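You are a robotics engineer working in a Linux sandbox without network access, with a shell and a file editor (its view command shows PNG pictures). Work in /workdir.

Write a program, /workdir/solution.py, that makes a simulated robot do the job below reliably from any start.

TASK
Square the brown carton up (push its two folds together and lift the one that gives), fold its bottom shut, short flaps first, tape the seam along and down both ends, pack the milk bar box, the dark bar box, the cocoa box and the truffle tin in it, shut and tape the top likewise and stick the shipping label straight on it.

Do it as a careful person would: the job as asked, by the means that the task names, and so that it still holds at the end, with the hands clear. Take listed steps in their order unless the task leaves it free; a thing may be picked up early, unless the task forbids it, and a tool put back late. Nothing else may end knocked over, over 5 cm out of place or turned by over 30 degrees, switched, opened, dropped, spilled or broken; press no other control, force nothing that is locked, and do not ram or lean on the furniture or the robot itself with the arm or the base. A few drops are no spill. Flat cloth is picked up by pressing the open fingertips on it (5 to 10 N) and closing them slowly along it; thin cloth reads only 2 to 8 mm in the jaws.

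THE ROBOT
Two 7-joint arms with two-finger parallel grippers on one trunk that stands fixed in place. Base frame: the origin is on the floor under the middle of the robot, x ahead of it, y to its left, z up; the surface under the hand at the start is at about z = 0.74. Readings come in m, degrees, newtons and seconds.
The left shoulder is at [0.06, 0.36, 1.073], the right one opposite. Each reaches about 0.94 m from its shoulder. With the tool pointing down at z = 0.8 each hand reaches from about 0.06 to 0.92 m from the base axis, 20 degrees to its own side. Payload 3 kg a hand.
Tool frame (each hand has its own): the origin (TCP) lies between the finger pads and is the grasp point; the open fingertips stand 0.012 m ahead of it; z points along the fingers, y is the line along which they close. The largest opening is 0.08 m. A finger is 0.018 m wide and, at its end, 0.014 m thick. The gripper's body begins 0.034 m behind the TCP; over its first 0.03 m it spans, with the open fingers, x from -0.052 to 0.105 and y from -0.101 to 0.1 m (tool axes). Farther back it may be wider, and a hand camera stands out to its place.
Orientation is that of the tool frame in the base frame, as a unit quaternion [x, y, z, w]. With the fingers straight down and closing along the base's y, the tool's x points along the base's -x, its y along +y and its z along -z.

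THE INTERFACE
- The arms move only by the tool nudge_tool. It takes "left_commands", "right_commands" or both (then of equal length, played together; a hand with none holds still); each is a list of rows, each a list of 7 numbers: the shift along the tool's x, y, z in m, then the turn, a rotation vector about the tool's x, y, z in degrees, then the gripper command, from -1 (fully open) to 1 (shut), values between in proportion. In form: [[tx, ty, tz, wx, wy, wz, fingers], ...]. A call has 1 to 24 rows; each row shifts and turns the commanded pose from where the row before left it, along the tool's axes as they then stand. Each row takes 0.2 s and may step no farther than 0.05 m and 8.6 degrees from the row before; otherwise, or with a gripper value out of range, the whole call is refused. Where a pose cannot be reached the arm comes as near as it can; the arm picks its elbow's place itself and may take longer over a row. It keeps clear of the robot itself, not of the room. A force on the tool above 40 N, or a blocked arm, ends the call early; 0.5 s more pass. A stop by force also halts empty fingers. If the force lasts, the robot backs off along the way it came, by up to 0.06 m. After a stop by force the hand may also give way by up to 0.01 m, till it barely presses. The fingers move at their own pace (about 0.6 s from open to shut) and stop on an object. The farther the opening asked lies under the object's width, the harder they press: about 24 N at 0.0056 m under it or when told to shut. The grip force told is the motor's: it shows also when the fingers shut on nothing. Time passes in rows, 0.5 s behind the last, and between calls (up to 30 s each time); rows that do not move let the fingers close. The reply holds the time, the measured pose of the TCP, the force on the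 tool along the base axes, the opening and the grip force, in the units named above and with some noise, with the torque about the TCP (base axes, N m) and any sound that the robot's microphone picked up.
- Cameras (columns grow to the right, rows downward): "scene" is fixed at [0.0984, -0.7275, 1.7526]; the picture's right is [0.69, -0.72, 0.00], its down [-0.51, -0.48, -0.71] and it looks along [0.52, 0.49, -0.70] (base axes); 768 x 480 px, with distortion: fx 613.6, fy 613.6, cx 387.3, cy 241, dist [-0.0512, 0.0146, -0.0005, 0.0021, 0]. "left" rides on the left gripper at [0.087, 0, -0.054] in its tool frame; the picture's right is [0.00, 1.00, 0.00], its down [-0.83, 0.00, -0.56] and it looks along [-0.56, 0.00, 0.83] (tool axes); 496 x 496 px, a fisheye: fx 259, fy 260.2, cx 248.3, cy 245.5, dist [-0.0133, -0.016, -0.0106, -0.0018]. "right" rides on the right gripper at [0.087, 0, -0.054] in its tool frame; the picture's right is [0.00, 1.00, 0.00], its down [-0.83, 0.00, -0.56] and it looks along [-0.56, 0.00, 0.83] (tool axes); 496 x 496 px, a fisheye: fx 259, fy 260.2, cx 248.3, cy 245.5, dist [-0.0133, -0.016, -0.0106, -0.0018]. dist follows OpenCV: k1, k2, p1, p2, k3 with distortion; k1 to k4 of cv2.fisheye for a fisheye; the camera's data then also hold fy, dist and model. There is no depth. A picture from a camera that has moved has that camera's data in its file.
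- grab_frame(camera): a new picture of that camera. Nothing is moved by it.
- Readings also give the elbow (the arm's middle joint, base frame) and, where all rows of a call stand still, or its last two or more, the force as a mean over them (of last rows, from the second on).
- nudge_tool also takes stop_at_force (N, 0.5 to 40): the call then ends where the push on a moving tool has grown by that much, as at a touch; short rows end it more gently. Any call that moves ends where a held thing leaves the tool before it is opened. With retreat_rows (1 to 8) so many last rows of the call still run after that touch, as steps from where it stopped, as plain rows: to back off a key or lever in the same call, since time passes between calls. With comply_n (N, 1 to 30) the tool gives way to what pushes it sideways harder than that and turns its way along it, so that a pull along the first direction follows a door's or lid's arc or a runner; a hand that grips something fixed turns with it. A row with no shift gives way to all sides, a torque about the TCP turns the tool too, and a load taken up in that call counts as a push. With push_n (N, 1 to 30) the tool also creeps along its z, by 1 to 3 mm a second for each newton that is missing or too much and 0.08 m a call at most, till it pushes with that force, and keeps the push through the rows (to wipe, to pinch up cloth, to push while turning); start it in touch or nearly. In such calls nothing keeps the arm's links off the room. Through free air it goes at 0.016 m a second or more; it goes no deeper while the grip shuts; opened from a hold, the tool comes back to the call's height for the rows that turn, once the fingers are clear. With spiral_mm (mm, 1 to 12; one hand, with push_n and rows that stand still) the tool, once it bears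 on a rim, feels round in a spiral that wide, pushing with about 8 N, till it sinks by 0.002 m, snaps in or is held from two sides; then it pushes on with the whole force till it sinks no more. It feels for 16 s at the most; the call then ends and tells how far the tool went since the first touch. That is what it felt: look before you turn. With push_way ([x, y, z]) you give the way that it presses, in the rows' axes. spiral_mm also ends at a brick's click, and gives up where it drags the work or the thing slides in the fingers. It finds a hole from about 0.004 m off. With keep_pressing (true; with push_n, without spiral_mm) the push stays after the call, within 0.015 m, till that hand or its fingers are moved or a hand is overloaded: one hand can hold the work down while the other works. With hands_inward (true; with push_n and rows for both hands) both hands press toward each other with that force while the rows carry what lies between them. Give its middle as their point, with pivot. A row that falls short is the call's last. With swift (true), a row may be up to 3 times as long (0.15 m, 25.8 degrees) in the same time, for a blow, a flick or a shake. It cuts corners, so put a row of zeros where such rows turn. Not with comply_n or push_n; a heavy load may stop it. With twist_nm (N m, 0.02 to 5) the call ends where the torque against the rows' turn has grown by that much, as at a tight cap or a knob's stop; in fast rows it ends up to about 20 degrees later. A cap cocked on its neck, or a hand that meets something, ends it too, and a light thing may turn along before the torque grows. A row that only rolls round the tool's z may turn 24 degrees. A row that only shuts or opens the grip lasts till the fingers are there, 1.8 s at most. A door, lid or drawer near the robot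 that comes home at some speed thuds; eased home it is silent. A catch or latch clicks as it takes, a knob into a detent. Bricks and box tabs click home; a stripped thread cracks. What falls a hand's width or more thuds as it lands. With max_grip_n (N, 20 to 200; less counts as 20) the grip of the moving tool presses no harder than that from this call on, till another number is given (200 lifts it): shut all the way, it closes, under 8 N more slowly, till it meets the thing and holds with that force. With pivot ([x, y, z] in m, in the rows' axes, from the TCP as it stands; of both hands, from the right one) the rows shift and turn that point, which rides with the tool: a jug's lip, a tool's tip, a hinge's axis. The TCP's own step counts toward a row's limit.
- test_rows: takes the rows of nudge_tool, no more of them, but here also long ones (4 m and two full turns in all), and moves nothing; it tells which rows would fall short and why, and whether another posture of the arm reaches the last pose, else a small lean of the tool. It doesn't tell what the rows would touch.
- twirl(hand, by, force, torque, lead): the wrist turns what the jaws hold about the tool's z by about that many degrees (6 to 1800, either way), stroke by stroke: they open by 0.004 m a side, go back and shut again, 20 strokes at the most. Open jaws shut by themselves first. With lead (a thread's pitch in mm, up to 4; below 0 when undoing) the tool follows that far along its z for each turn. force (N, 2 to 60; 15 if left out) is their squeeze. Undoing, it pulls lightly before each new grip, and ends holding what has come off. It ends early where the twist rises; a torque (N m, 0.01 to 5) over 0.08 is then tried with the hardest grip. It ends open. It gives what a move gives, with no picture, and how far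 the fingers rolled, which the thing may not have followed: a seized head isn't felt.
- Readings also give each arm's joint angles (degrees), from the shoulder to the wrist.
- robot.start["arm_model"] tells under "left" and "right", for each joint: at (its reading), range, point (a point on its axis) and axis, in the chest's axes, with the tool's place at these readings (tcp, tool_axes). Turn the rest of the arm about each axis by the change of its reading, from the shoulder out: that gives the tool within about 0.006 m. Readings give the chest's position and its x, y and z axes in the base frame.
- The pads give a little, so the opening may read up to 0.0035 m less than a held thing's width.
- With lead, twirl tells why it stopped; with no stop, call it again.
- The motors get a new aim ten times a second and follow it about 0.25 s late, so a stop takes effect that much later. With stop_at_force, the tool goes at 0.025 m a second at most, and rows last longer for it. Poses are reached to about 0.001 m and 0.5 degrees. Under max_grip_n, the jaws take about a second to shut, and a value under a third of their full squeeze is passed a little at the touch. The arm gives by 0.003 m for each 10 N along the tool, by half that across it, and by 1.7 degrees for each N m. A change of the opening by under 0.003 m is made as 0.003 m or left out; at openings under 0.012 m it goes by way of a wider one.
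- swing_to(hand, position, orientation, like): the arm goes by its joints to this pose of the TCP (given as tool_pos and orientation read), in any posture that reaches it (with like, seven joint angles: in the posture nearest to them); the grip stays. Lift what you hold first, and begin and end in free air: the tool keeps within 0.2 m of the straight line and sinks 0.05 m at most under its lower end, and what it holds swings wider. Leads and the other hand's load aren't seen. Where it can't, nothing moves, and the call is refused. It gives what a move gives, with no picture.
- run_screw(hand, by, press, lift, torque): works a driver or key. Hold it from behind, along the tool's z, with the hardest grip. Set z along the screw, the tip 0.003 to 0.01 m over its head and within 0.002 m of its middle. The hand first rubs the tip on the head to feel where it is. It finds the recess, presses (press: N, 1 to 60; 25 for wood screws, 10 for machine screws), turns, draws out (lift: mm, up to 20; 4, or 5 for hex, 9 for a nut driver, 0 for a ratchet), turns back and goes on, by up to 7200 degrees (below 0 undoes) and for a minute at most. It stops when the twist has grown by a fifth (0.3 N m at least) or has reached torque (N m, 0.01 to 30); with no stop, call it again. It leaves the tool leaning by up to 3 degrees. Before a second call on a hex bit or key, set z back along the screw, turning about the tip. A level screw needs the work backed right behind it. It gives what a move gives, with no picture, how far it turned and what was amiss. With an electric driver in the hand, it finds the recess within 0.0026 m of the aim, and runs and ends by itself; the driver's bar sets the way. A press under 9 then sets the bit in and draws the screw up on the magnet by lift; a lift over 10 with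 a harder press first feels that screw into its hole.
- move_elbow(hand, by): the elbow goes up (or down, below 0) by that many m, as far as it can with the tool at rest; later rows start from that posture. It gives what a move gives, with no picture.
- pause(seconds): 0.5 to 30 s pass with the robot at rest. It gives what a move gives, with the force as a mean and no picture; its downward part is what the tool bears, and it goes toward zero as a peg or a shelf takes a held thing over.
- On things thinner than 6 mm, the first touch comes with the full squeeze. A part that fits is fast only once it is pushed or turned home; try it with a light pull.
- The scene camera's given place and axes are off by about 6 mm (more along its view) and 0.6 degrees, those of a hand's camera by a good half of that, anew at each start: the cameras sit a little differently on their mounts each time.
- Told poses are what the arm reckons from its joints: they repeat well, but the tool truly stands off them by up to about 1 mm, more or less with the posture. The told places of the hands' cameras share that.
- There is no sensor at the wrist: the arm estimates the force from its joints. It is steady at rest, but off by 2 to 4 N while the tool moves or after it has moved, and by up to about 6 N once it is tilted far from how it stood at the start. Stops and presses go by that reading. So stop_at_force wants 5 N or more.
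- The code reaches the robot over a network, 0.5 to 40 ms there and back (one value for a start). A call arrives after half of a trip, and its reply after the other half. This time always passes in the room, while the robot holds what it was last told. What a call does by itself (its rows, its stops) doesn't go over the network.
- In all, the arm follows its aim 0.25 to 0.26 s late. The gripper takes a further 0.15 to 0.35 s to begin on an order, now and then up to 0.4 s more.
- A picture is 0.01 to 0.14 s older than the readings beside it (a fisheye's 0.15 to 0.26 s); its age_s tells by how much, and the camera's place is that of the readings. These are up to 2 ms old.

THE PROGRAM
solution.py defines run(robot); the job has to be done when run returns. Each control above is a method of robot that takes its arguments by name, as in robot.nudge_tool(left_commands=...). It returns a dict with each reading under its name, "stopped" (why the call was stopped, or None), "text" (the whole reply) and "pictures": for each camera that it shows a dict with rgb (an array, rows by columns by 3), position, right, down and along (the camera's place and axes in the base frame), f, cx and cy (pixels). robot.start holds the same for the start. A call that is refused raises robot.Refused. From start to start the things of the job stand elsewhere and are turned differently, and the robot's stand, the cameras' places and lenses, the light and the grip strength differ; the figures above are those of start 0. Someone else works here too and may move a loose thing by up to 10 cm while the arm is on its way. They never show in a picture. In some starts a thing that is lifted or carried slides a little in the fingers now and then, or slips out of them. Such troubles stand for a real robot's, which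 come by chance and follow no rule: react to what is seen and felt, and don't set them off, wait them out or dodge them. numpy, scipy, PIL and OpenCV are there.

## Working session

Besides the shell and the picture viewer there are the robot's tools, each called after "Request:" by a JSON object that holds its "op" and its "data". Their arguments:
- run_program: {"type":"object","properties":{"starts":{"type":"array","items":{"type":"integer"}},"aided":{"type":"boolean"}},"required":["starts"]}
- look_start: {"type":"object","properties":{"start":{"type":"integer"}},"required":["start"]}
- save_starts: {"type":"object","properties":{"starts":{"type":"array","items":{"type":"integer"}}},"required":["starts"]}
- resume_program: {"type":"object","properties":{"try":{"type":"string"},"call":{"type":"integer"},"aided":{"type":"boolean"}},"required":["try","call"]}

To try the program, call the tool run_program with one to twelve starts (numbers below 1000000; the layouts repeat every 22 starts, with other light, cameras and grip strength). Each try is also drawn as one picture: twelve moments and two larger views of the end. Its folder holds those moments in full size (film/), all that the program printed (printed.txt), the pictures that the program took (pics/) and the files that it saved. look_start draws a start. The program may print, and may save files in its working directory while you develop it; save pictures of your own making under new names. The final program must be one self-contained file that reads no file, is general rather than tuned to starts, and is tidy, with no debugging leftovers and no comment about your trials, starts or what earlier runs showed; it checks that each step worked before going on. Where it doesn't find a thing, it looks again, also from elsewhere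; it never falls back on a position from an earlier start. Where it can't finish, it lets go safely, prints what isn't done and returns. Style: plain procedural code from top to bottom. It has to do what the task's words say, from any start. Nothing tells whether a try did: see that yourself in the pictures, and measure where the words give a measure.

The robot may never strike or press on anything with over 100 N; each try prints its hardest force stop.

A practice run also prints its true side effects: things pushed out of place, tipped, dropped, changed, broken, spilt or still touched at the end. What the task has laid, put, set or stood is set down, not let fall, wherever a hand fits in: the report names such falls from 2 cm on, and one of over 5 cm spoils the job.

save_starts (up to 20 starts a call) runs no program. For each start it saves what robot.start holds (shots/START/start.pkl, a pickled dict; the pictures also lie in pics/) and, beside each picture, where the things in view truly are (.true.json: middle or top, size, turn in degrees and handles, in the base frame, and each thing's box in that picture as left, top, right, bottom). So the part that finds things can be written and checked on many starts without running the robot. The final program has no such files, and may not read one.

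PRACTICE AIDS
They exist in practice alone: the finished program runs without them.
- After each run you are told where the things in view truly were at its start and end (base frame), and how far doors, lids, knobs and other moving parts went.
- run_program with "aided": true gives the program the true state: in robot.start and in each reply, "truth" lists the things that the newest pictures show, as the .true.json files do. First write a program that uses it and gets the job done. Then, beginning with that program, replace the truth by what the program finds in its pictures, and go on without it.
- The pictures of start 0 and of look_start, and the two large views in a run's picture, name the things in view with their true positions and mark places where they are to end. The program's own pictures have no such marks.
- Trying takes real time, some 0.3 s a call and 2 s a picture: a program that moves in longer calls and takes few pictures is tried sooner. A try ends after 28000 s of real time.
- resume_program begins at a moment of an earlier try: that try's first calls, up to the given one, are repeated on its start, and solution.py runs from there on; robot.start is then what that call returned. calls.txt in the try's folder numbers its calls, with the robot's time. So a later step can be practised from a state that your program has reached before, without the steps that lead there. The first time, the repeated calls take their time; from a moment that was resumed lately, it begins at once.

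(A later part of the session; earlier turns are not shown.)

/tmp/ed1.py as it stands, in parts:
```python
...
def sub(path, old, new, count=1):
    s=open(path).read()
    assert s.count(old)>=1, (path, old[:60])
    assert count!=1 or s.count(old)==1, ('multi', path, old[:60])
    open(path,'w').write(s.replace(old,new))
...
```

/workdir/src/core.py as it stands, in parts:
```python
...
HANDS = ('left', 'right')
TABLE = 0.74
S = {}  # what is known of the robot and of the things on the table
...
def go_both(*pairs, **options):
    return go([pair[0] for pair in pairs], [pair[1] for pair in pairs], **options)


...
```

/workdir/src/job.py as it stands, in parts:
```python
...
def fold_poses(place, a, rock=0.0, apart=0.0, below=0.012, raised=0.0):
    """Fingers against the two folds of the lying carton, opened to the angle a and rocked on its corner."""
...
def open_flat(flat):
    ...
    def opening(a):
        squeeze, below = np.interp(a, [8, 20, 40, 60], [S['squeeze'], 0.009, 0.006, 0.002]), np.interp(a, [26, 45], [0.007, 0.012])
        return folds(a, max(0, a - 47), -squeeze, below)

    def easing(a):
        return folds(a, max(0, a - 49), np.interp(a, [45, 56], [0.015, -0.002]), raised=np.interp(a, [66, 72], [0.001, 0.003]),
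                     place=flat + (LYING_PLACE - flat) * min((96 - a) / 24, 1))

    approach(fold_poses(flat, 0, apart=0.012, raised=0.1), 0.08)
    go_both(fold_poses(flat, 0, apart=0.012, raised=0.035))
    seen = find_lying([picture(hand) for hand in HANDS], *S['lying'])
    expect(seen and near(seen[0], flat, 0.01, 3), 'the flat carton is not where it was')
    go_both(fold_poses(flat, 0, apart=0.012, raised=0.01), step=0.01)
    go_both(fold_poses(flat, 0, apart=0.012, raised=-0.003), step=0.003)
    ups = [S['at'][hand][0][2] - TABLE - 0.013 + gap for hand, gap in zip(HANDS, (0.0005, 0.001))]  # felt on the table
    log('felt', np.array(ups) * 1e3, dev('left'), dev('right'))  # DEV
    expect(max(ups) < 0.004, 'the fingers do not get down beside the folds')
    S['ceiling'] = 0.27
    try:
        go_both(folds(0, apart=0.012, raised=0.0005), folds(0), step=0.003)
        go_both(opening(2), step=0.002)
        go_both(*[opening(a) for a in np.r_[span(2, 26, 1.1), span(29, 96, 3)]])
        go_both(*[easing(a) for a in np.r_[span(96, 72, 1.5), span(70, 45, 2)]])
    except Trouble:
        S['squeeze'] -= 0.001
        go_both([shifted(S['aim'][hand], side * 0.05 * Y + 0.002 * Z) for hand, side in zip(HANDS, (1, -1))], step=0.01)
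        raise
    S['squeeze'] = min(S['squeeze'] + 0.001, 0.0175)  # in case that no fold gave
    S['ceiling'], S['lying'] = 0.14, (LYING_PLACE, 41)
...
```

```bash
cd /workdir; sed -n 800,1212p src/job.py
```

```text
    """What the hand has to keep clear of at a good: the other goods, the feeder and the open carton."""
    solids = [(backed(good_frame(other, place), -S['halves'][other][2]), S['halves'][other]) for other, place in goods.items() if other != name]
    label = upright(S['label'])
    solids += [(shifted(label, label[1] @ vec(0.026, 0, 0.0375)), vec(0.06, 0.06, 0.0375)),
               (shifted(label, 0.07 * Z), vec(0.06, 0.04, 0.008))]
    if carton is not None:
        frame = upright(carton)
        solids += [(shifted(frame, 0.053 * Z), vec(0.114, 0.079, 0.053)),
                   (shifted(frame, 0.138 * Z), vec(0.112, 0.116, 0.034)), (shifted(frame, 0.13 * Z), vec(0.168, 0.076, 0.03))]
    return solids


def grasp_on(name, pitch, along, depth, roll=0, yaw=0):
    """Jaws across a good, at a share of the way from its middle to its end and this deep under its top."""
    half = S['halves'][name]
    pose = vec(along * half[0], 0, 2 * half[2] - depth), rot(X, roll) @ rot(Y, -pitch) @ np.diag([1.0, -1, -1])
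    return on((np.zeros(3), rot(Z, yaw)), pose)


def grasp_yaws(name):
    return range(0, 360, 20 if 'tin' in name else 180)


def stands(name):
    return S['halves'][name][2] > 0.04


def moving_grasps(name):
    if stands(name):
        return [grasp_on(name, -25, 0.5, 0.012, yaw=yaw) for yaw in grasp_yaws(name)]
    leans = [(0, 0), (25, 0), (45, 0)] if 'tin' in name else [*grid((0, 25), (0, -0.45, 0.45)), (45, -0.45)]
    return [grasp_on(name, pitch, along, depth, roll, yaw) for depth, roll in ((0.009, 0), (0.002, 0), (0.002, 9), (0.002, -9))
            for pitch, along in leans for yaw in grasp_yaws(name)]


def grasp_room(name, pose, solids):
    points = placed(pose, hand_points(width(name) + 0.016))
    return clearance(np.vstack([points, points + 0.04 * Z, points + 0.09 * Z]), solids)


def best_grasp(name, place, grasps, solids, margin=0.0):
    """The grasp with the most room and the least twist of the wrist that the left arm reaches, or None."""
    poses = [on(good_frame(name, place), grasp) for grasp in grasps]
    rooms = [min(grasp_room(name, pose, solids), 0.012) for pose in poses]
    for i in sorted(range(len(grasps)), key=lambda i: (-rooms[i], abs(natural('left', poses[i])[6] + 30) // 50)):
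        if rooms[i] > 0.003 + margin and all(posture('left', shifted(poses[i], up * Z), 1 + 30 * margin) is not None for up in (0, 0.22)):
            return grasps[i]
    return None


def packing_grasp(name, goods, carton, margin=0.0):
    grasps = [grasp_on(name, *PACKING[name][:3], yaw=yaw) for yaw in grasp_yaws(name)]
    return None if stands(name) else best_grasp(name, goods[name], grasps, solids_near(name, goods, carton), margin)


def outline(name, place):
    half = S['halves'][name]
    return placed(upright(place), block((-half[0], -half[1], 0.017), (half[0], half[1], 0.019)))


def lies_well(name, goods, margin=0.0):
    """Is this good flat on the table, out of the way of the work on the carton, and can it be taken for packing?"""
    return (len(goods[name]) == 3 and outline(name, goods[name])[:, 1].min() > 2 * margin
            and packing_grasp(name, goods, PACK_PLACE, margin) is not None)


def obstacles(name, carton):
    """What a good has to keep clear of: the carton, flat while its place is None, and all that the hand has to."""
    flat = [(on(upright(S['lying'][0]), (vec(0, -0.075, 0.018), np.eye(3))), vec(0.127, 0.185, 0.02))] if carton is None else []
    return solids_near(name, S['goods'], carton) + flat


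def fits(name, place, solids, gap):
    points, (front, left) = outline(name, place), S['edges']
    return points[:, 0].min() > front + 0.01 and points[:, 1].max() < left - 0.01 and clearance(points, solids) > gap


def free_place(name, grasp, carton):
    """The nearest place where this good, held by this grasp, can be set down and lies well."""
    goods, (front, left) = S['goods'], S['edges']
    solids = obstacles(name, carton)
    others = [other for other in goods if other != name and lies_well(other, goods)]
    places = [vec(x, y, goods[name][2] + yaw) for x in span(front + 0.04, 0.86, 0.025) for y in span(0.06, left - 0.04, 0.025)
              for yaw in range(-150, 181, 30)]
    for place in sorted(places, key=lambda p: np.linalg.norm(p[:2] - goods[name][:2]) + 4e-4 * abs(p[2] - goods[name][2])):
        after = {**goods, name: place}
        if (fits(name, place, solids, 0.02) and grasp_room(name, on(upright(place), grasp), solids) > 0.005
                and lies_well(name, after, 0.007) and best_grasp(name, place, [grasp], solids) is not None
                and all(lies_well(other, after) for other in others)):
            return place
    return None


def slide_out(name, carton):
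    """Drag a good that the jaws cannot get round, under the fingertips, to where they can."""
    start, solids = S['goods'][name][:3], obstacles(name, carton)
    gap = min(0.006, clearance(outline(name, start), solids) - 0.001)
    points = hand_points(0.02)
    presses = [grasp_on(name, 0, 0, -0.012 - S['goods'][name][3:4].sum(), yaw=yaw) for yaw in (90, 270)]
    for far in span(0.03, 0.12, 0.015):
        for bearing in range(0, 360, 20):
            way = [start + k * vec(cos(bearing), sin(bearing), 0) for k in span(0, far, 0.015)]
            if not all(fits(name, place, solids, gap) for place in way[1:]):
                continue
            if grasp_room_at_best(name, way[-1], solids) < 0.01:
                continue
            for press in presses:
                poses = [on(upright(place), press) for place in way]
                if (all(clearance(points @ R.T + p, solids) > 0.003 for p, R in poses)
                        and all(posture('left', pose) is not None for pose in (poses[0], poses[-1]))):
                    log('slide', name, start, '->', way[-1])  # DEV
                    S['jaws']['left'] = 0.02
                    travel('left', above(poses[0]))
                    go_one('left', shifted(poses[0], 0.015 * Z), step=0.03)
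                    if not go_one('left', shifted(poses[0], -0.008 * Z), touch=6):
                        height = S['at']['left'][0][2] - 0.003
                        go_one('left', at_height(poses[0], height), at_height(poses[-1], height), step=0.008)
                    S['astray'].add(name)
                    look_at_goods(name)
                    return True
    return False


def grasp_room_at_best(name, place, solids):
    grasp = best_grasp(name, place, moving_grasps(name), solids)
    return 0 if grasp is None else grasp_room(name, on(upright(place), grasp), solids)


def take_good(name, grasp):
    """Lift a good off the table; False if it is not where it was, or is not caught."""
    pose = on(good_frame(name, S['goods'][name]), grasp)
    S['jaws']['left'] = width(name) + 0.016
    travel('left', above(pose))
    go_one('left', shifted(pose, 0.04 * Z), step=0.03)
    seen = find_good([picture('left')], name, S['goods'][name])
    if near(seen, S['goods'][name], 0.008, 6):
        pose = on(good_frame(name, seen), grasp)
        S['astray'].add(name)
        if go_one('left', shifted(pose, 0.03 * Z), pose, touch=8):
            set_jaws(left=0)
            if holds('left', width(name)):
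                S['loads']['left'] = pose
                go_one('left', shifted(pose, min(0.136, S['ceiling']) * Z))
                expect(holds('left', width(name)), 'the %s has slipped' % name)
                return True
            set_jaws(left=width(name) + 0.016)
    log('missed', name, dev('left'))  # DEV
    return False


def move_good(name, carton=None):
    """Set a good down where it lies well, on its side if it stands on its end; False if there is no way to do so now."""
    grasp = best_grasp(name, S['goods'][name], moving_grasps(name), obstacles(name, carton))
    if grasp is None or not stands(name) and free_place(name, grasp, carton) is None:
        log('no move', name, S['goods'][name], grasp is None)  # DEV
        return False
    if take_good(name, grasp):
        if stands(name):
            S['halves'][name] = S['halves'][name][::-1]
            grasp = grasp_on(name, 65, -0.73, 0.013)
        place = free_place(name, grasp, carton)
        log('move', name, S['goods'][name], '->', place)  # DEV
        expect(place is not None, 'there is no room for the %s' % name)
        S['goods'][name] = place
        travel('left', above(on(upright(place), grasp)))
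        set_down('left', on(upright(place), grasp))
        S['astray'].remove(name)
    look_at_goods(name)
    return True


def look_at_goods(*needed):
    """Find the goods on the table anew, from more places if the needed ones do not show at once or may have fallen."""
    def find(view):
        views.extend(view)
        for name in unseen[:]:
            if name in S['astray']:
                place = find_fallen(views, name) if len(views) > 2 else None
            else:
                place = find_good(view, name, S['goods'][name])
            if place is not None:
                S['goods'][name] = place
                if len(place) == 3:
                    S['astray'].discard(name)
                unseen.remove(name)
        return None if set(needed) & set(unseen) else True

    unseen, views = list(S['goods']), []
    looks = [(0.71, 0.12, 0, 22), (0.73, 0.28, 0, 22), (0.75, 0.08, -50, 30), (0.83, 0.1, 180, 0), (0.62, 0.05, 0, 22)]
    peer('left', ' or '.join('the ' + name for name in needed), looks, find)


def make_room():
    """Move the goods that lie where the carton is worked on, or too near to be taken beside it."""
    look_at_goods(*(S['astray'] or GOODS))
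    for _ in range(8):
        awkward = [name for name in GOODS if len(S['goods'][name]) > 3] or [name for name in GOODS if not lies_well(name, S['goods'])]
        if not any(move_good(name) for name in awkward) and not any(slide_out(name, None) for name in awkward):
            break
    log('awkward', awkward)  # DEV
    if not gun_lies_at(gun_parking(), 0.01, 5):
        take_gun()
        lay_gun(gun_parking())
    look_at_carton()


def packing_pose(name, raised, aside):
    """The hand's pose with the good at its place in the carton, or one place aside; raised, it is nearer the middle and more upright."""
    *grasp, spot, droop, roll = PACKING[name]
    half, spot, roll = S['halves'][name], spot + 0.061 * aside * X, roll + 18 * aside
    lowest = half[0] * sin(droop) + half[1] * abs(sin(roll)) * cos(droop) + ('tin' in name) * 2 * S['halves']['cocoa box'][2]
    spot = spot * vec(np.interp(raised, [0.01, 0.04, 0.15], [1, 0.9, 0.6]), 1, 1) + (lowest + raised - 0.0522) * Z
    R = rot(Z, -90) @ rot(Y, np.interp(raised, [0.06, 0.15], [droop, 5])) @ rot(X, np.interp(raised, [0.04, 0.15], [roll, max(roll, 3)]))
    return on(on(box_frame(), (spot, R)), grasp_on(name, *grasp))


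def stow(name):
    """Lower the good that the left hand holds into the carton, until it rests low enough for the flaps to shut over it."""
    def way(*heights):
        return [packing_pose(name, height, aside) for height in heights]

    over = at_height(packing_pose(name, 0.15, 0), TABLE + 0.2 + 2 * S['halves'][name][2])
    travel('left', (vec(0.68, 0.14, over[0][2] - 0.065), over[1]))
    go_one('left', (vec(0.68, 0.08, over[0][2]), over[1]), over)
    for aside, most in ((0, 0.014), (-1, 0.014), (1, 0.014)) if 'tin' in name else [(0, 0.052)]:
        expect(holds('left', width(name)), 'the %s has slipped' % name)
        go_one('left', *way(0.06), step=0.02)
        if not go_one('left', *way(0.04, 0.01, -0.001), touch=7):
            go_one('left', *way(-0.001), touch=7)  # a light touch may have been a wall's
        high = S['at']['left'][0][2] - way(0)[0][0][2]
        picture('left'); log('placed', name, aside, '%.1f' % (high * 1e3), dev('left'), TRUTH[name]['centre'], TRUTH[name]['tilt']); held_off(name)  # DEV
        if high < most:
            set_jaws(left=width(name) + 0.01)
            del S['loads']['left']
        go_one('left', *way(max(high, 0.04), 0.06), over, step=0.03)
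        if high < most:
            return
    raise Trouble('the %s does not go down' % name)


def lies_inside(name):
    aim_camera('left', box_frame()[0], 40, 20, 0.31)
    view = picture('left')
    log('inside', name, ['%.3f' % share_inside(view, other) for other in GOODS], TRUTH[name]['centre'], TRUTH[name]['tilt'])  # DEV
    return share_inside(view, name) > (0.08 if 'cocoa' in name else 0.04)


def pack(name):
    """Put a good into the carton; where the hand cannot get at it for that, move it first, or the carton."""
    for _ in range(9):
        if name in S['astray'] and lies_inside(name):
            del S['goods'][name]
            look_at_carton()
            return
        look_at_goods(name)
        carton = S['box']['place']
        grasp = packing_grasp(name, S['goods'], carton)
        if grasp is not None and near(carton, PACK_PLACE, 0.016, 5):
            if take_good(name, grasp):
                stow(name)
        elif packing_grasp(name, S['goods'], PACK_PLACE, 0.004) is not None:
            slide_carton(PACK_PLACE)
        elif not move_good(name, carton):
            if not near(carton, ASIDE_PLACE, 0.017, 7):
                slide_carton(ASIDE_PLACE)
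            else:
                expect(slide_out(name, carton), 'the %s lies where it cannot be taken' % name)
    raise Trouble('the %s could not be packed' % name)


# ---------------------------------------------------------------- the label

def label_pinch(frame, along, up, pitch):
    """The left hand's pose at the near end of the label, whose frame is given, pitched down toward it."""
    return on(frame, (vec(along, 0, up), axes(vec(cos(pitch), 0, -sin(pitch)), vec(sin(pitch), 0, cos(pitch)))))


def look_at_label():
    looks = [(0.81, 0.1, 0, 24), (0.82, 0.25, 0, 24), (0.85, 0.0, -30, 35), (0.85, 0.1, 180, 0)]
    S['label'] = peer('left', 'the label', looks, lambda views: find_label(views, S['label']))


def take_label():
    """Pinch the end that hangs over the feeder and peel the label off."""
    look_at_label()
    frame = upright(S['label'], TABLE + 0.075)
    S['jaws']['left'] = 0.03
    travel('left', label_pinch(frame, -0.13, 0.2, 40), like=(45, 25, -35, 118, -25, 0, -45))
    go_one('left', label_pinch(frame, -0.09, 0.007, 40))
    settle('left')
    go_one('left', label_pinch(frame, -0.051, 0.007, 40), step=0.01)
    S['jaws']['left'] = 0.018
    go_one('left', label_pinch(frame, -0.041, 0.02, 40), step=0.002)
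    set_jaws(left=0)
    go_one('left', label_pinch(frame, -0.036, 0.067, 40), label_pinch(frame, -0.03, 0.12, 40), step=0.005)
    go_one('left', label_pinch(frame, -0.06, 0.17, 40))


def stick_label():
    """Lay the label along the left long flap, pin its far end, let go of the near one and press all of it on."""
    def dab(along, height, lean=0):
        R = rot(Y, lean) @ axes(-Z, -Y)
        return on(frame, (vec(along, 0, height + 0.009 * sin(lean)) - 0.012 * R[:, 2], R))

    take_label()
    frame = on(box_frame(), (vec(0, 0.036, 0.0528), np.eye(3)))
    go_one('left', label_pinch(frame, -0.011, 0.13, 40))
    settle('left')
    go_one('left', *[label_pinch(frame, *way) for way in ((-0.011, 0.08, 40), (-0.028, 0.06, 45), (-0.039, 0.033, 50))], step=0.005)
    S['jaws']['right'] = 0.04
    travel('right', shifted(dab(0.05, 0.1, 10), -0.2 * frame[1][:, 1]))
    go_one('right', dab(0.06, 0.05, 12), dab(0.04, 0.01, 12), step=0.03)
    go_one('right', dab(0.04, -0.005, 12), step=0.003)
    set_jaws(left=0.02)
    go_one('left', label_pinch(frame, -0.055, 0.033, 50), step=0.004)
    go_one('left', label_pinch(frame, -0.09, 0.04, 50), step=0.004)
    go_one('left', shifted(label_pinch(frame, -0.1, 0.06, 50), 0.2 * frame[1][:, 1]))
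    stand_by('left')
    go_one('right', dab(0.04, 0.008, 12), dab(0.03, 0.03))
    for along in span(0.028, -0.046, 0.019):
        go_one('right', dab(along, 0.012), dab(along, -0.005), dab(along, -0.005), dab(along, 0.012), step=0.004)
    place = vec(*frame[0][:2], S['box']['place'][2])
    seen = watch('the label on the carton', frame[0], lambda views: find_stuck_label(views, place))
    log('label', seen - place, 'q%.2f' % S['support'], TRUTH['shipping label']['centre'], TRUTH['shipping label']['yaw'], TRUTH['shipping label']['foot_top_z'])  # DEV
    expect(near(seen, place, 0.02, 8), 'the label is not straight')


# ---------------------------------------------------------------- the job

def survey():
    """Each hand looks round from above its side of the table, to check its camera and to find the things."""
    go(**{hand: [at_height(S['aim'][hand], 1.08)] for hand in HANDS})
    views = {hand: [] for hand in HANDS}
    for hand, side, point in (('right', -1, vec(0.62, -0.42, 1.13)), ('left', 1, vec(0.62, 0.12, 1.13))):
        for bearing, tilt in ((0, 12), (60, 30), (-60, 30), (0, 42)):
            travel(hand, camera_pose(point, side * bearing, tilt, 0))
            views[hand].append(picture(hand))
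        calibrate(views[hand], [])
    lying, S['gun'] = find_lying(views['right'] + views['left'], None, 2), find_gun(views['right'])
    S['goods'] = {name: find_good(views['left'], name) for name in GOODS}
    flat = 'board', lambda x: lying_shape(np.r_[x, 1.5]), lying and lying[0]
    calibrate(views['right'], [flat, ('red', gun_shape(0), S['gun'] and S['gun'][0])])
    calibrate(views['left'], [flat] + [(GOOD_TINTS[name], good_shape(name), S['goods'][name]) for name in GOODS])
    S['lying'], S['edges'], S['label'] = lying or S['lying'], find_edges(views['left']), find_label(views['left'])
    if lying is None:
        look_at_carton()
    look_at_gun()
    S['gun_home'] = S['gun'][0]
    if S['label'] is None:
        look_at_label()


def let_go():
    """After a mishap: take both hands clear of the work, and set down what they still carry."""
    for hand in HANDS:
        pose = S['aim'][hand]
        if hand in S['loads']:
            go_one(hand, shifted(pose, 0.06 * Z), step=0.02)
        elif pose[0][2] < TABLE + S['ceiling'] + 0.03:
            set_jaws(**{hand: S['jaws'][hand] or 0.04})
            go_one(hand, backed(pose, 0.03), step=0.02)
    rise(*HANDS)
    for hand, pose in list(S['loads'].items()):
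        if reading(hand, 'finger_gap') > 0.01:
            stand_by('left' if hand == 'right' else 'right')
            go_one(hand, shifted(S['aim'][hand], (pose[0][1] - S['aim'][hand][0][1]) * 0.6 * Y))
            travel(hand, above(pose))
            set_down(hand, pose)
    S['loads'] = {}


def attempt(step, *arguments):
    """Do a step; where it goes wrong, let go, look at the carton anew and try again. Tells whether it got done."""
    troubles, S['repeats'] = [], 0
    while len(troubles) < 8:
        try:
            if troubles:
                let_go()
                look_at_carton()
            step(*arguments)
            return True
        except Trouble as trouble:
            print('%s: %s' % (step.__name__, trouble))
            dev_trouble()  # DEV
            S['repeats'] = troubles.count(str(trouble))
            troubles.append(str(trouble))
    return False


def run(robot):
    S.update(robot=robot, chest=vec(*robot.start['chest position']), at={}, heard='', jaws=dict(left=0.08, right=0.08), loads={},
             mounts={hand: (np.zeros(3), np.eye(3)) for hand in HANDS}, greys={}, ceiling=0.08, squeeze=0.0155, lying=(None, 2),
             halves={name: half_size(name) for name in GOODS}, astray=set(),
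             box={'place': STANDING_PLACE, 'a': 50, 'floored': False, 'flaps': np.zeros(4)})
    robot.start.setdefault('arm_model', MODEL)  # DEV
    S['model'] = {hand: {key: np.array(value) for key, value in robot.start['arm_model'][hand].items()} for hand in HANDS}
    note(robot.start)
    S['aim'] = dict(S['at'])
    job = [('finding the things', survey), ('making room', make_room),
           ('opening the carton', erect), ('squaring it up', set_square),
           ('folding the short bottom flaps', fold_short_flaps), ('folding the long bottom flaps', fold_long_flaps),
           ('taping the bottom', tape_seam), ('turning the carton over', turn_over), ('opening its top', open_top),
           *[('packing the ' + name, pack, name) for name in GOODS],
           ('folding the short top flaps', fold_short_flaps), ('sliding the carton back', slide_carton, SHUT_PLACE),
           ('folding the long top flaps', fold_long_flaps), ('taping the top', tape_seam), ('sticking the label on', stick_label)]
    for i, (_, *step) in enumerate(job):
        if not dev_step(i, job): continue  # DEV
        if not attempt(*step):
            attempt(let_go)
            print('Not done: %s.' % ', '.join(what for what, *_ in job[i:]))
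            return
    dev_step(len(job), job)  # DEV
    print('The carton is packed, taped and labelled.')
```

```bash
cd /workdir; ls runs | tail -15; cat dev/lg.sh; cat dev/sumry.sh; cat src/devlog.py src/devrun.py src/devvision.py; cat /tmp/ed1.py
```

```text
097_start76
097_start77
098_start68
099_start73
099_start78
099_start79
099_start80
099_start81
099_start82
099_start83
099_start84
099_start85
099_start88
099_start89
099_start90
#!/bin/bash
# lg.sh run_start a b
echo "--- $1"; awk -v a=$2 -v b=$3 '{n=substr($1,2)+0; if(n>=a&&n<=b) print}' /workdir/runs/$1/log.txt | grep -v "MOVED brown\|>> stopped" | sed "s/{'.*//; s/expect:23 < go:184 < //; s/a move was stopped.*: the/: the/" | cut -c1-${4:-200}
#!/bin/bash
# summary of a batch: sumry.sh 074
for d in $(ls -d /workdir/runs/$1_* | sort -t t -k3 -n); do echo "-- $(basename $d): $(grep '=== step' $d/log.txt | tail -1)"; grep -h "TROUBLE\|>>\|MOVED\|NOT SEEN\|missed" $d/log.txt | grep -v "heard: snap$\|MOVED brown\|lying NOT SEEN\|MOVED.*0\.7[69][1-58]\]\|>> stopped" | cut -c1-${2:-200} | head -${3:-8}; done

np.set_printoptions(precision=3, suppress=True, linewidth=170)


class Truth(dict):
    def __missing__(self, key):
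        return dict(centre=[0, 0, 0], yaw=0, tilt=0, foot_top_z=0, now=0)


TRUTH = Truth()


def log_reply(r):
    for t in r.get('truth', []) or []:
        old = TRUTH.get(t['name'])
        if old and t['name'] in GOODS + ('red tape gun', 'brown carton', 'label feeder') and not S['loads'] and np.linalg.norm(vec(*t['centre']) - old['centre']) > 0.012 and abs(t['centre'][2] - old['centre'][2]) < 0.003:
            log('MOVED', t['name'], old['centre'], old.get('yaw'), t['centre'], t.get('yaw'))
        TRUTH[t['name']] = dict(t, t=S['reply']['time_s'])
    S['calls'] = S.get('calls', 0) + 1
    for l in r['text'].split('\n'):
        if 'out of reach' in l or l.startswith('stopped') or ('heard' in l and 'rip' not in l):
            if 'as was asked' not in l: log('>>', l[:170])
    for h in HANDS:
        if h + '_joint angles' in r and 'model' in S:
            q = np.array(r[h + '_joint angles']); rg = S['model'][h]['range']
            m = np.minimum(q - rg[:, 0], rg[:, 1] - q)
            key = (h, int(np.argmin(m)), S.get('phase'))
            if m.min() < 6 and key not in S.setdefault('warned', set()):
                S['warned'].add(key); log('LIMIT', h, np.round(q).astype(int).tolist())


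def log(*a):
    with open('log.txt', 'a') as fh:
        print('#%d' % (S['calls'] - 1), *a, file=fh)


def tflaps():
    t = S['reply']['time_s']
    sh = lambda n: ''.join('K' if w == 'back' else w[0].upper() for w in n.split()[2:4])
    return ' '.join('%s=%.0f' % (sh(n), v['now']) for n, v in sorted(TRUTH.items()) if 'now' in v and t - v['t'] < 3 and 'KW' != sh(n) != 'RW')


def dev(h, R=np.eye(3)):
    p, Q = S['aim'][h]
    return 'dp%s dr%s F%s g%.1f/%.0f' % (np.round(R.T @ (S['at'][h][0] - p) * 1000, 1), np.round(R.T @ Q @ turn_between(Q, S['at'][h][1]), 1), np.round(R.T @ reading(h, 'force')).astype(int), reading(h, 'finger_gap') * 1e3, reading(h, 'finger_force'))


def dev_step(i, job):
    import pickle
    if RESUME and i == 0:
        S['first'], state = pickle.loads(RESUME)
        first = S['first']; S.update(state['S']); S['gun'] = S['gun'] and (S['gun'][0], {1: 0, -1: 180}.get(S['gun'][1], S['gun'][1])); TRUTH.update(state['T']); S['first'] = first
    if i < S.get('first', 0) or i > LAST:
        return False
    S['phase'] = i
    keep = {k: v for k, v in S.items() if k not in ('robot', 'reply', 'at', 'model', 'warned')}
    pickle.dump((i, {'S': keep, 'T': dict(TRUTH)}), open('state%02d.pkl' % i, 'wb'))
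    log('=== step', i, job[i][0] if i < len(job) else 'end', 't=%.0f' % S['reply']['time_s'])
    return i < LAST


def dev_trouble():
    import traceback
    log('TROUBLE', ' < '.join('%s:%d' % (f.name, f.lineno) for f in traceback.extract_tb(__import__('sys').exc_info()[2])[::-1]), __import__('sys').exc_info()[1])
    log(dev('left'), reading('left', 'joint angles').astype(int), dev('right'), reading('right', 'joint angles').astype(int))
    if TRUTH:
        call('grab_frame', camera='scene')
        log(tflaps(), {n[:5]: (t['centre'], t.get('yaw'), t.get('tilt')) for n, t in TRUTH.items() if n in GOODS + ('red tape gun', 'brown carton')})


def gun_off():
    if TRUTH:
        picture('right')
        t = TRUTH['red tape gun']; p, R = on(S['at']['right'], (-GUN_GRASP[1].T @ GUN_GRASP[0], GUN_GRASP[1].T))
        log('gun off', (R.T @ (t['centre'] - p) * 1e3).round(1), (R.T @ (t['handles'][0] - p) * 1e3 + (94, 16, 0)).round(1), 'g%.1f' % (reading('right', 'finger_gap') * 1e3))


def held_off(name):
    if TRUTH:
        g = grasp_on(name, *PACKING[name][:3]); p, R = on(S['at']['left'], (g[1].T @ (S['halves'][name][2] * Z - g[0]), g[1].T))
        log('held off', (R.T @ (TRUTH[name]['centre'] - p) * 1e3).round(1), 'tilt %.0f true %.0f' % (math.degrees(math.acos(R[2, 2])), TRUTH[name]['tilt']))


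def hang_off():
    if TRUTH:
        call('grab_frame', camera='scene'); t = TRUTH['red tape gun']
        d = unit(vec(*t['centre']) - t['handles'][0])
        log('hang', S['at']['right'][0], 'dir', d, 'tilt', t['tilt'], 'yaw', t['yaw'], 'handle-tcp %.1f' % (1e3 * np.linalg.norm(t['handles'][0] - S['at']['right'][0])), 'age %.0f' % (S['reply']['time_s'] - t['t']), dev('right'))


def keep_shot(hand, shot):
    import pickle
    meta = {k: v for k, v in shot.items() if k != 'rgb'}
    with open('rec.pkl', 'ab') as fh:
        pickle.dump(dict(meta, rgb=shot['rgb'], hand=hand, tool=S['at'][hand], jaws=float(reading(hand, 'finger_gap')), truth=dict(TRUTH), t=S['reply']['time_s'],
                         call=S['calls'] - 1, phase=S.get('phase'), state={k: v for k, v in S.items() if k in ('box', 'goods', 'gun', 'label', 'lying', 'edges', 'mounts', 'at')}), fh)


def true_place(f, a):
    T = TRUTH
    if f == 'find_lying' and TRUTH['brown carton left wall']['now'] < 20:
        l, k = vec(*T['brown carton left wall']['centre']), vec(*T['brown carton back wall']['centre'])
        d = unit((l - k)[:2])
        return vec(*(k[:2] + d * 0.1499), math.degrees(math.atan2(-d[0], d[1])))
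    if f == 'find_box':
        t, k = T['brown carton'], T['brown carton back wall']
        return vec(*((vec(*t['centre']) + vec(*k['centre'])) / 2)[:2], t['yaw'])
    t = T[{'find_lying': 'brown carton', 'find_gun': 'red tape gun', 'find_label': 'shipping label'}.get(f) or a[1]]
    return vec(*t['centre'][:2], t['yaw'] + 90 * (f in ('find_lying', 'find_label')))


def checked(f):
    def g(*a):
        r = f(*a)
        n = f.__name__
        name = a[1][:5] if n == 'find_good' else n[5:]
        if r is None:
            log(name, 'NOT SEEN q%.2f' % S['support'])
            return r
        x = r['place'] if n == 'find_box' else r[0] if n in ('find_lying', 'find_gun') else r[:3]
        more = ' a%.0f %s' % (r['a'], r['flaps'].round().astype(int)) if n == 'find_box' else ' a%.0f' % r[1] if n == 'find_lying' else ' lie %d' % r[1] if n == 'find_gun' else ''
        try:
            e = (x - true_place(n, a)) * vec(1e3, 1e3, 1) if TRUTH else np.zeros(3)
            e[2] = 0 if 'truf' in name else (e[2] + 90) % 180 - 90
            if n == 'find_box':
                w = ['right top', 'left top', 'back top', 'front top'] if r['floored'] else ['left bottom', 'right bottom', 'back bottom', 'front bottom']
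                more += ' true a%.0f %s' % (180 - TRUTH['brown carton back wall']['now'], [round(TRUTH.get('brown carton %s flap' % k, {}).get('now', 999)) for k in w])
        except (KeyError, ValueError):
            e = np.zeros(3)
        if n != 'find_good' or np.abs(e).max() > 3.5 or S['support'] < 0.65:
            log('%s (%.3f %.3f %.0f) e(%.1f %.1f %.1f) q%.2f%s' % (name, *x, *e, S['support'], more))
        return r
    return g


find_lying, find_box, find_good, find_gun, find_label = map(checked, (find_lying, find_box, find_good, find_gun, find_label))
import re
def sub(path, old, new, count=1):
    s=open(path).read()
    assert s.count(old)>=1, (path, old[:60])
    assert count!=1 or s.count(old)==1, ('multi', path, old[:60])
    open(path,'w').write(s.replace(old,new))
def between(path, start, end, new):
    s=open(path).read()
    i=s.index(start); j=s.index(end,i) if end else len(s)
    open(path,'w').write(s[:i]+new+s[j:])
C,V,J=('/workdir/src/%s.py'%n for n in ('core','vision','job'))
```

```bash
cd /workdir; grep -B4 -A6 "TROUBLE" runs/099_start78/log.txt | cut -c1-260 | head -40; echo; grep -B4 -A4 "TROUBLE" runs/099_start90/log.txt | cut -c1-260 | head -30; echo;  grep -B4 -A4 "TROUBLE" runs/099_start79/log.txt | cut -c1-260 | head -30; grep -h "felt" runs/099_*/log.txt | cut -c1-200
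```

```text
#89 lying (0.656 -0.209 2) e(0.4 0.7 0.1) q0.97 a2
#93 MOVED brown carton [0.732, -0.157, 0.742] -94.0 [0.655, -0.21, 0.742] -88.0
#96 lying (0.655 -0.209 2) e(-0.2 1.5 0.3) q0.76 a2
#98 >> stopped in row 5 (right hand): the force on the tool passed its limit at 40 N (the readings are from after the stop); the commanded pose is now the measured one
#98 TROUBLE expect:23 < go:188 < go_both:202 < open_flat:919 < erect:984 < attempt:1922 a move was stopped: stopped in row 5 (right hand): the force on the tool passed its limit at 40 N (the readings are from after the stop); the commanded pose is now the meas
#98 dp[0. 0. 0.] dr[0. 0. 0.] F[1 0 2] g80.0/0 [ 24  60  17  74 -20  48 -41] dp[0. 0. 0.] dr[0. 0. 0.] F[-2 -1  2] g80.0/0 [ -14   41    2  108   -3   29 -101]
#99 KB=0 KT=0 LB=0 LT=0 LW=2 RB=-0 RT=0 {'brown': ([0.655, -0.21, 0.742], -88.0, 0), 'milk ': ([0.641, 0.049, 0.758], 100.0, 0), 'dark ': ([0.76, 0.071, 0.758], 165.0, 0), 'cocoa': ([0.837, 0.226, 0.758], -38.0, 0), 'truff': ([0.71, 0.228, 0.758], -72.0, 0), '
#112 lying (0.656 -0.209 2) e(0.6 0.9 0.0) q0.97 a2
#119 lying (0.655 -0.208 2) e(-0.5 1.8 0.3) q0.83 a2
#121 felt [-0.4  0.9] dp[-0.2  0.5  2.1] dr[0.  0.  0.1] F[1 1 6] g80.0/0 dp[0.1 0.9 2.9] dr[ 0.1 -0.1 -0.2] F[-1  0  7] g80.0/0
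#135 lying (0.677 -0.221 30) e(0.1 0.1 -0.2) q0.94 a38

#33 awkward []
#37 gun (0.823 -0.531 12) e(-1.0 0.5 0.7) q0.94 lie 0
#41 gun hover [ 2.3 -0.5 -0.4] q0.95
#43 gun grip dp[-0.1 -0.1 -1. ] dr[-0.1  0.2 -0.1] F[-1 -1  2] g22.0/21
#44 TROUBLE expect:23 < take_gun:1298 < make_room:1744 < attempt:1922 the tape gun has slipped
#44 dp[-0.6  0.2 -0.3] dr[0.  0.1 0. ] F[ 0 -4  0] g80.0/0 [15 21  6 92  2 77 21] dp[ 0.6 -1.1  1.5] dr[-0.2 -0.2 -0.1] F[-1 -1 -1] g26.1/0 [-14  51  -1  84  16  29 -39]
#45 KB=0 LB=0 LT=0 LW=2 RB=-0 RT=-0 {'brown': ([0.699, -0.081, 0.742], -69.0, 0), 'milk ': ([0.671, 0.136, 0.758], 91.0, 0), 'dark ': ([0.771, 0.092, 0.758], 7.0, 0), 'cocoa': ([0.789, 0.193, 0.758], 140.0, 0), 'truff': ([0.657, 0.298, 0.758], 135.0, 0), 'red 
#46 >> stopped in row 1 (right hand): the held thing left the tool; the commanded pose is now the measured one
#46 TROUBLE expect:23 < go:188 < go_one:198 < let_go:1900 < attempt:1920 a move was stopped: stopped in row 1 (right hand): the held thing left the tool; the commanded pose is now the measured one
#46 dp[-0.7  0.3 -0.2] dr[0.  0.1 0. ] F[ 0 -4  0] g80.0/0 [15 21  6 92  2 77 21] dp[0. 0. 0.] dr[0. 0. 0.] F[ 0 -1 -2] g0.0/16 [-14  51  -1  85  16  30 -39]
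#47 KB=0 LB=0 LT=0 LW=2 RB=-0 RT=-0 {'brown': ([0.699, -0.081, 0.742], -69.0, 0), 'milk ': ([0.671, 0.136, 0.758], 91.0, 0), 'dark ': ([0.771, 0.092, 0.758], 7.0, 0), 'cocoa': ([0.789, 0.193, 0.758], 140.0, 0), 'truff': ([0.657, 0.298, 0.758], 135.0, 0), 'red 
#57 lying (0.698 -0.081 21) e(-1.0 0.5 -0.2) q0.97 a3
#61 awkward []
--
#117 lying (0.652 -0.209 12) e(-0.3 1.0 -0.4) q0.92 a2
#124 lying (0.652 -0.209 13) e(-0.2 0.6 0.2) q0.80 a2
#126 felt [-0.5  0.3] dp[ 0.1 -0.6  2. ] dr[ 0.1 -0.5  0.1] F[-3  0  3] g79.5/0 dp[ 0.6 -0.8  2.3] dr[ 0.2  0.  -0. ] F[-4 -1  4] g80.0/0
#128 >> stopped in row 8 (left hand): the force on the tool passed its limit at 40 N (the readings are from after the stop); the commanded pose is now the measured one
#129 TROUBLE expect:23 < go:188 < go_both:202 < open_flat:926 < erect:984 < attempt:1922 a move was stopped: stopped in row 8 (left hand): the force on the tool passed its limit at 40 N (the readings are from after the stop); the commanded pose is now the meas
#129 dp[-0.1 -0.5 -1.2] dr[-0.2  0.1  0. ] F[ 1 -2 -1] g80.0/0 [ 23  53  15  86 -19  42 -31] dp[-0.1 -0.1 -0.6] dr[ 0.3 -0.1  0. ] F[0 0 0] g80.0/0 [ -20   47    6   97   -9   35 -110]
#130 KB=0 KT=0 FB=0 FT=0 LB=0 LT=0 LW=2 RB=-0 RT=-0 {'brown': ([0.654, -0.212, 0.742], -78.0, 0), 'milk ': ([0.671, 0.136, 0.758], 91.0, 0), 'dark ': ([0.771, 0.092, 0.758], 7.0, 0), 'cocoa': ([0.789, 0.193, 0.758], 140.0, 0), 'truff': ([0.657, 0.298, 0.758], 
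#143 lying (0.653 -0.212 11) e(-0.7 0.5 -0.1) q0.98 a2
#150 lying (0.654 -0.212 12) e(0.0 -0.2 0.3) q0.75 a2

#611 === step 17 sticking the label on t=999
#615 label (0.874 0.068 -31) e(-0.6 -0.0 -0.1) q1.00
#616 swing left [0.763 0.135 1.015] [-15  30  33 112 -16  -6 -97] [-19  33  34 109 -43  -4 -74]
#622 >> stopped in row 1 (left hand): the force on the tool passed its limit at 40 N (the readings are from after the stop); the commanded pose is now the measured one
#622 TROUBLE expect:23 < go:188 < set_jaws:208 < take_label:1836 < stick_label:1847 < attempt:1922 a move was stopped: stopped in row 1 (left hand): the force on the tool passed its limit at 40 N (the readings are from after the stop); the commanded pose is no
#622 dp[0. 0. 0.] dr[0. 0. 0.] F[ 0  0 -2] g0.6/0 [  0  63  17  79 -39  -8 -77] dp[-0.1  0.   0. ] dr[0.1 0.  0. ] F[0 0 0] g80.0/0 [  7 -16  -7 133   4  57 -46]
#623 KB=90 KT=90 FT=90 LB=90 LT=90 LW=88 RT=90 {'brown': ([0.663, -0.272, 0.792], 161.0, 90), 'milk ': ([0.733, -0.234, 0.765], -111.0, 0), 'dark ': ([0.628, -0.195, 0.765], 72.0, 0), 'cocoa': ([0.68, -0.213, 0.761], 70.0, 0), 'truff': ([0.684, -0.204, 0.798],
#634 box (0.684 -0.198 -19) e(-0.5 0.1 -0.1) q0.93 a93 [88 86 86 89] true a88 [90, 90, 90, 90]
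#638 label (0.871 0.069 -31) e(-1.5 -1.0 -0.1) q1.00
#100 felt [-0.4  0.5] dp[-0.3  0.3  2.1] dr[0.  0.  0.2] F[ 2 -1  6] g79.9/0 dp[ 0.6 -0.1  2.5] dr[-0.3 -0.  -0. ] F[-3  0  6] g79.9/0
#121 felt [-0.4  0.9] dp[-0.2  0.5  2.1] dr[0.  0.  0.1] F[1 1 6] g80.0/0 dp[0.1 0.9 2.9] dr[ 0.1 -0.1 -0.2] F[-1  0  7] g80.0/0
#132 felt [-0.7  0.3] dp[0.2 0.1 1.8] dr[-0.   0.  -0.1] F[0 0 2] g80.0/0 dp[1.  0.2 2.3] dr[-0.2 -0.  -0.1] F[-1  0  4] g80.0/0
#140 felt [-0.8  0.2] dp[-0.   0.4  1.7] dr[-0.1  0.1  0.2] F[1 0 4] g80.0/0 dp[ 0.6 -0.   2.2] dr[-0.1 -0.1 -0.1] F[-3  2  3] g80.0/0
#80 felt [ 0.6 -0.8] dp[ 0.4 -0.8  3.1] dr[-0.3 -0.2 -0.1] F[ 1 -1  5] g79.9/0 dp[-0.7  0.9  1.2] dr[ 0.1 -0.1  0.2] F[0 0 2] g80.1/0
#80 felt [-0.2  1.3] dp[-0.   0.9  2.3] dr[0.2 0.  0.2] F[1 1 4] g79.8/0 dp[1.1 0.1 3.3] dr[ 0.1 -0.1 -0.1] F[-1  0  8] g80.1/0
#80 felt [0.8 0.6] dp[0.2 0.  3.3] dr[-0.2 -0.   0. ] F[2 1 2] g79.2/0 dp[ 1.3 -0.3  2.6] dr[-0.3 -0.   0. ] F[-2  0  5] g79.9/0
#94 felt [-0.2  0.4] dp[0.7 0.6 2.3] dr[-0.  -0.  -0.1] F[-1  1  6] g79.8/0 dp[-0.3 -0.3  2.4] dr[-0.2  0.  -0.1] F[0 1 4] g79.8/0
#100 felt [-0.4  0.4] dp[0.3 0.3 2.1] dr[-0.2 -0.   0.3] F[0 1 3] g79.8/0 dp[0.4 0.  2.4] dr[-0.3 -0.  -0.2] F[-1 -2  3] g79.5/0
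#100 felt [-0.3 -0.2] dp[-0.  -0.2  2.2] dr[-0.  -0.   0.2] F[-3  3  7] g80.0/0 dp[ 1.1 -0.8  1.8] dr[-0.1 -0.1 -0.2] F[-1  0  4] g79.7/0
#94 felt [-0.2  0.5] dp[0.7 0.3 2.3] dr[-0.2  0.  -0.1] F[0 1 4] g80.0/0 dp[ 0.2 -1.5  2.5] dr[-0.3 -0.2  0. ] F[ 1 -2  5] g80.0/0
#126 felt [-0.5  0.3] dp[ 0.1 -0.6  2. ] dr[ 0.1 -0.5  0.1] F[-3  0  3] g79.5/0 dp[ 0.6 -0.8  2.3] dr[ 0.2  0.  -0. ] F[-4 -1  4] g80.0/0
#152 felt [-0.1  0.2] dp[0.3 0.4 2.4] dr[ 0.2  0.  -0.2] F[-1  1  3] g80.0/0 dp[-0.6 -0.1  2.2] dr[-0.2 -0.  -0.3] F[-4 -1  8] g80.0/0
```

```bash
cd /workdir; cp -r src /tmp/src_bak6; cat > /tmp/e.py <<'EOF'
exec(open('/tmp/ed1.py').read())
sub(J, """    go_both(fold_poses(flat, 0, apart=0.012, raised=0.01), step=0.01)
    go_both(fold_poses(flat, 0, apart=0.012, raised=-0.003), step=0.003)
    ups = [S['at'][hand][0][2] - TABLE - 0.013 + gap for hand, gap in zip(HANDS, (0.0005, 0.001))]  # felt on the table
""", """    go_both(fold_poses(flat, 0, apart=0.012, raised=0.008), step=0.01)
    go_both(fold_poses(flat, 0, apart=0.012, raised=-0.003), step=0.001)
    ups = [S['at'][hand][0][2] - TABLE - 0.012 for hand in HANDS]  # as felt on the table
""")
sub(J, "go_both(opening(2), step=0.002)", "go_both(opening(2), step=0.001)")
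EOF
python3 /tmp/e.py
cat > src/final.py <<'EOF'
"""final.py [out] : build the finished program"""
import sys,re,ast
src=lambda n:open('/workdir/src/'+n).read()
s=src('core.py')+src('vision.py')+src('job.py')
s=''.join(l for l in s.splitlines(True) if not l.rstrip().endswith('# DEV'))
out=sys.argv[1] if len(sys.argv)>1 else '/workdir/solution.py'
compile(s,'s','exec')
open(out,'w').write(s)
t=ast.parse(s)
defs=[n.name for n in t.body if isinstance(n,(ast.FunctionDef,ast.ClassDef))]+[x.id for n in t.body if isinstance(n,ast.Assign) for tg in n.targets for x in ast.walk(tg) if isinstance(x,ast.Name)]
loads={n.id for n in ast.walk(t) if isinstance(n,ast.Name) and isinstance(n.ctx,ast.Load)}
print('unused:',[d for d in defs if d not in loads])
stores={n.id for n in ast.walk(t) if isinstance(n,ast.Name) and not isinstance(n.ctx,ast.Load)}|{n.name for n in ast.walk(t) if isinstance(n,(ast.FunctionDef,ast.ClassDef))}|{a.arg for a in ast.walk(t) if isinstance(a,ast.arg)}|{(a.asname or a.name) for a in ast.walk(t) if isinstance(a,ast.alias)}|{h.name for h in ast.walk(t) if isinstance(h,ast.ExceptHandler)}
import builtins
print('undefined:',[n for n in loads if n not in stores and not hasattr(builtins,n)])
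print('lines',s.count('\n'),'longest',max(map(len,s.splitlines())),'over140',sum(len(l)>140 for l in s.splitlines()))
print('keys',sorted(set(re.findall(r"S\['(\w+)'\]",s))))
EOF
python3 src/final.py; python3 -m pyflakes solution.py 2>&1 | head; cat src/dry.py | head -60
```

```text
unused: []
undefined: []
lines 1869 longest 144 over140 2
keys ['aim', 'astray', 'at', 'bare', 'box', 'ceiling', 'chest', 'edges', 'goods', 'greys', 'gun', 'gun_home', 'halves', 'heard', 'jaws', 'label', 'loads', 'lying', 'model', 'mounts', 'repeats', 'reply', 'robot', 'squeeze']
python3.13: No module named pyflakes
"""kinematic dry run of solution.py"""
import sys,pickle,os,numpy as np,runpy,time
sys.path.insert(0,'/workdir/dev')
import kin,lay
from scipy.spatial.transform import Rotation as Rot
os.makedirs('/tmp/dry',exist_ok=True); os.chdir('/tmp/dry')
G={}; exec(compile(open('/workdir/solution.py').read(),'solution.py','exec'),G)
s=int(sys.argv[1]); st=pickle.load(open('/workdir/shots/%d/start.pkl'%s,'rb')); T=lay.truth(s)
T.setdefault('red tape gun',dict(name='red tape gun',centre=[0.78,-0.6,0.769],yaw=0))
T.setdefault('brown carton',dict(name='brown carton',centre=[0.72,-0.2,0.769],yaw=-90))
class R:
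    class Refused(Exception): pass
    def __init__(s):
        s.q={h:np.array(st[h+'_joint angles']) for h in('left','right')}; s.p={h:(np.array(st[h+'_tool_pos']),Rot.from_quat(st[h+'_orientation']).as_matrix()) for h in s.q}
        s.g={h:0.08 for h in s.q}; s.t=0; s.start=dict(s.rep(),**{k:st[k] for k in('arm_model','chest position')},truth=list(T.values())); s.n=0
    def rep(s,text='heard: rip snap'):
        r=dict(stopped=None,text='heard: rip',time_s=s.t)
        for h in s.q: r.update({h+'_tool_pos':s.p[h][0].tolist(),h+'_orientation':Rot.from_matrix(s.p[h][1]).as_quat().tolist(),h+'_force':[0,0,0],h+'_wrist_torque':[0,0,0],h+'_finger_gap':s.g[h],h+'_finger_force':0,h+'_joint angles':s.q[h].tolist()})
        return r
    def nudge_tool(s,**k):
        for h in s.q:
            for r in k.get(h+'_commands',[]):
                assert np.linalg.norm(r[:3])<=0.05 and np.linalg.norm(r[3:6])<=8.6
                p,Q=s.p[h]; s.p[h]=(p+Q@r[:3],Q@Rot.from_rotvec(np.radians(r[3:6])).as_matrix()); s.t+=0.2
                q,e=kin.ik(h,*s.p[h],s.q[h],it=30,margin=1); 
                if e>0.002: 
                    f=sys._getframe(1); n=[]
                    while f and len(n)<6: n.append('%s:%d'%(f.f_code.co_name,f.f_lineno)); f=f.f_back
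                    n=[x for x in n if x.split(':')[0] not in('call','go','go_one','go_both')][:2]
                    if (h,n)!=getattr(s,'lastw',0): print('   !! short',h,'%.3f'%e,n,np.round(s.p[h][0],3),np.round(q).astype(int).tolist())
                    s.lastw=(h,n)
                s.q[h]=q; g=(1-r[6])*0.04
                if g==0 and getattr(s,'shut',{}).get(h): g=s.g[h]
                s.shut=dict(getattr(s,'shut',{}),**{h:r[6]==1})
                if g==0:
                    names=[];f=sys._getframe(1)
                    while f: names.append(f.f_code.co_name); loc=f.f_locals if f.f_code.co_name=='take_good' else None; g=G['width'](loc['name']) if loc else g; f=f.f_back
                    g=g or (0.022 if 'take_gun' in names else 0.0032)
                s.g[h]=g
        return dict(s.rep(),stopped='as was asked') if k.get('stop_at_force')==6 else s.rep()
    def swing_to(s,hand,position,orientation,like): s.q[hand]=np.array(like); return s.rep()
    def pause(s,seconds): return s.rep()
    def grab_frame(s,camera): return dict(stopped=None,text='',pictures={camera:None})
def fl(v,p,a):
    if p is None:
        t=T['brown carton']; return np.array([*t['centre'][:2],t['yaw']+90]),2
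    return None if G['S']['ceiling']==0.26 else (p,a)
tp=lambda n,d=0:np.array([*T[n]['centre'][:2],T[n]['yaw']+d])
G.update(find_lying=fl,find_box=lambda v,g:g,picture=lambda h:None,calibrate=lambda *a:None,gun_sits=lambda v:True,fit=lambda v,t,s,p,k:(p,1),share_inside=lambda *a:1,find_stuck_label=lambda v,g:g,gun_off=lambda:0,held_off=lambda n:0,
  find_fallen=lambda v,n:G['S']['goods'][n],find_good=lambda v,n,g=None: tp(n) if g is None else g, find_gun=lambda v,g=None: (tp('red tape gun'),0) if g is None else g,bare_stretches=lambda v:set(),hang_off=lambda:0, find_label=lambda v,g=None:tp('shipping label',90))
G['S']['support']=1
G['find_edges']=lambda v:EDG.get(s,(0.54,0.36))
EDG={8:(0.53,0.27),14:(0.53,0.33),2:(0.588,0.42)}
G['log']=lambda *a: print(*a) if a[0] in('move','slide','awkward','TROUBLE','LIMIT') or len(sys.argv)>2 else None
t=time.time(); G['run'](R()); print('cpu %.1f'%(time.time()-t))
```

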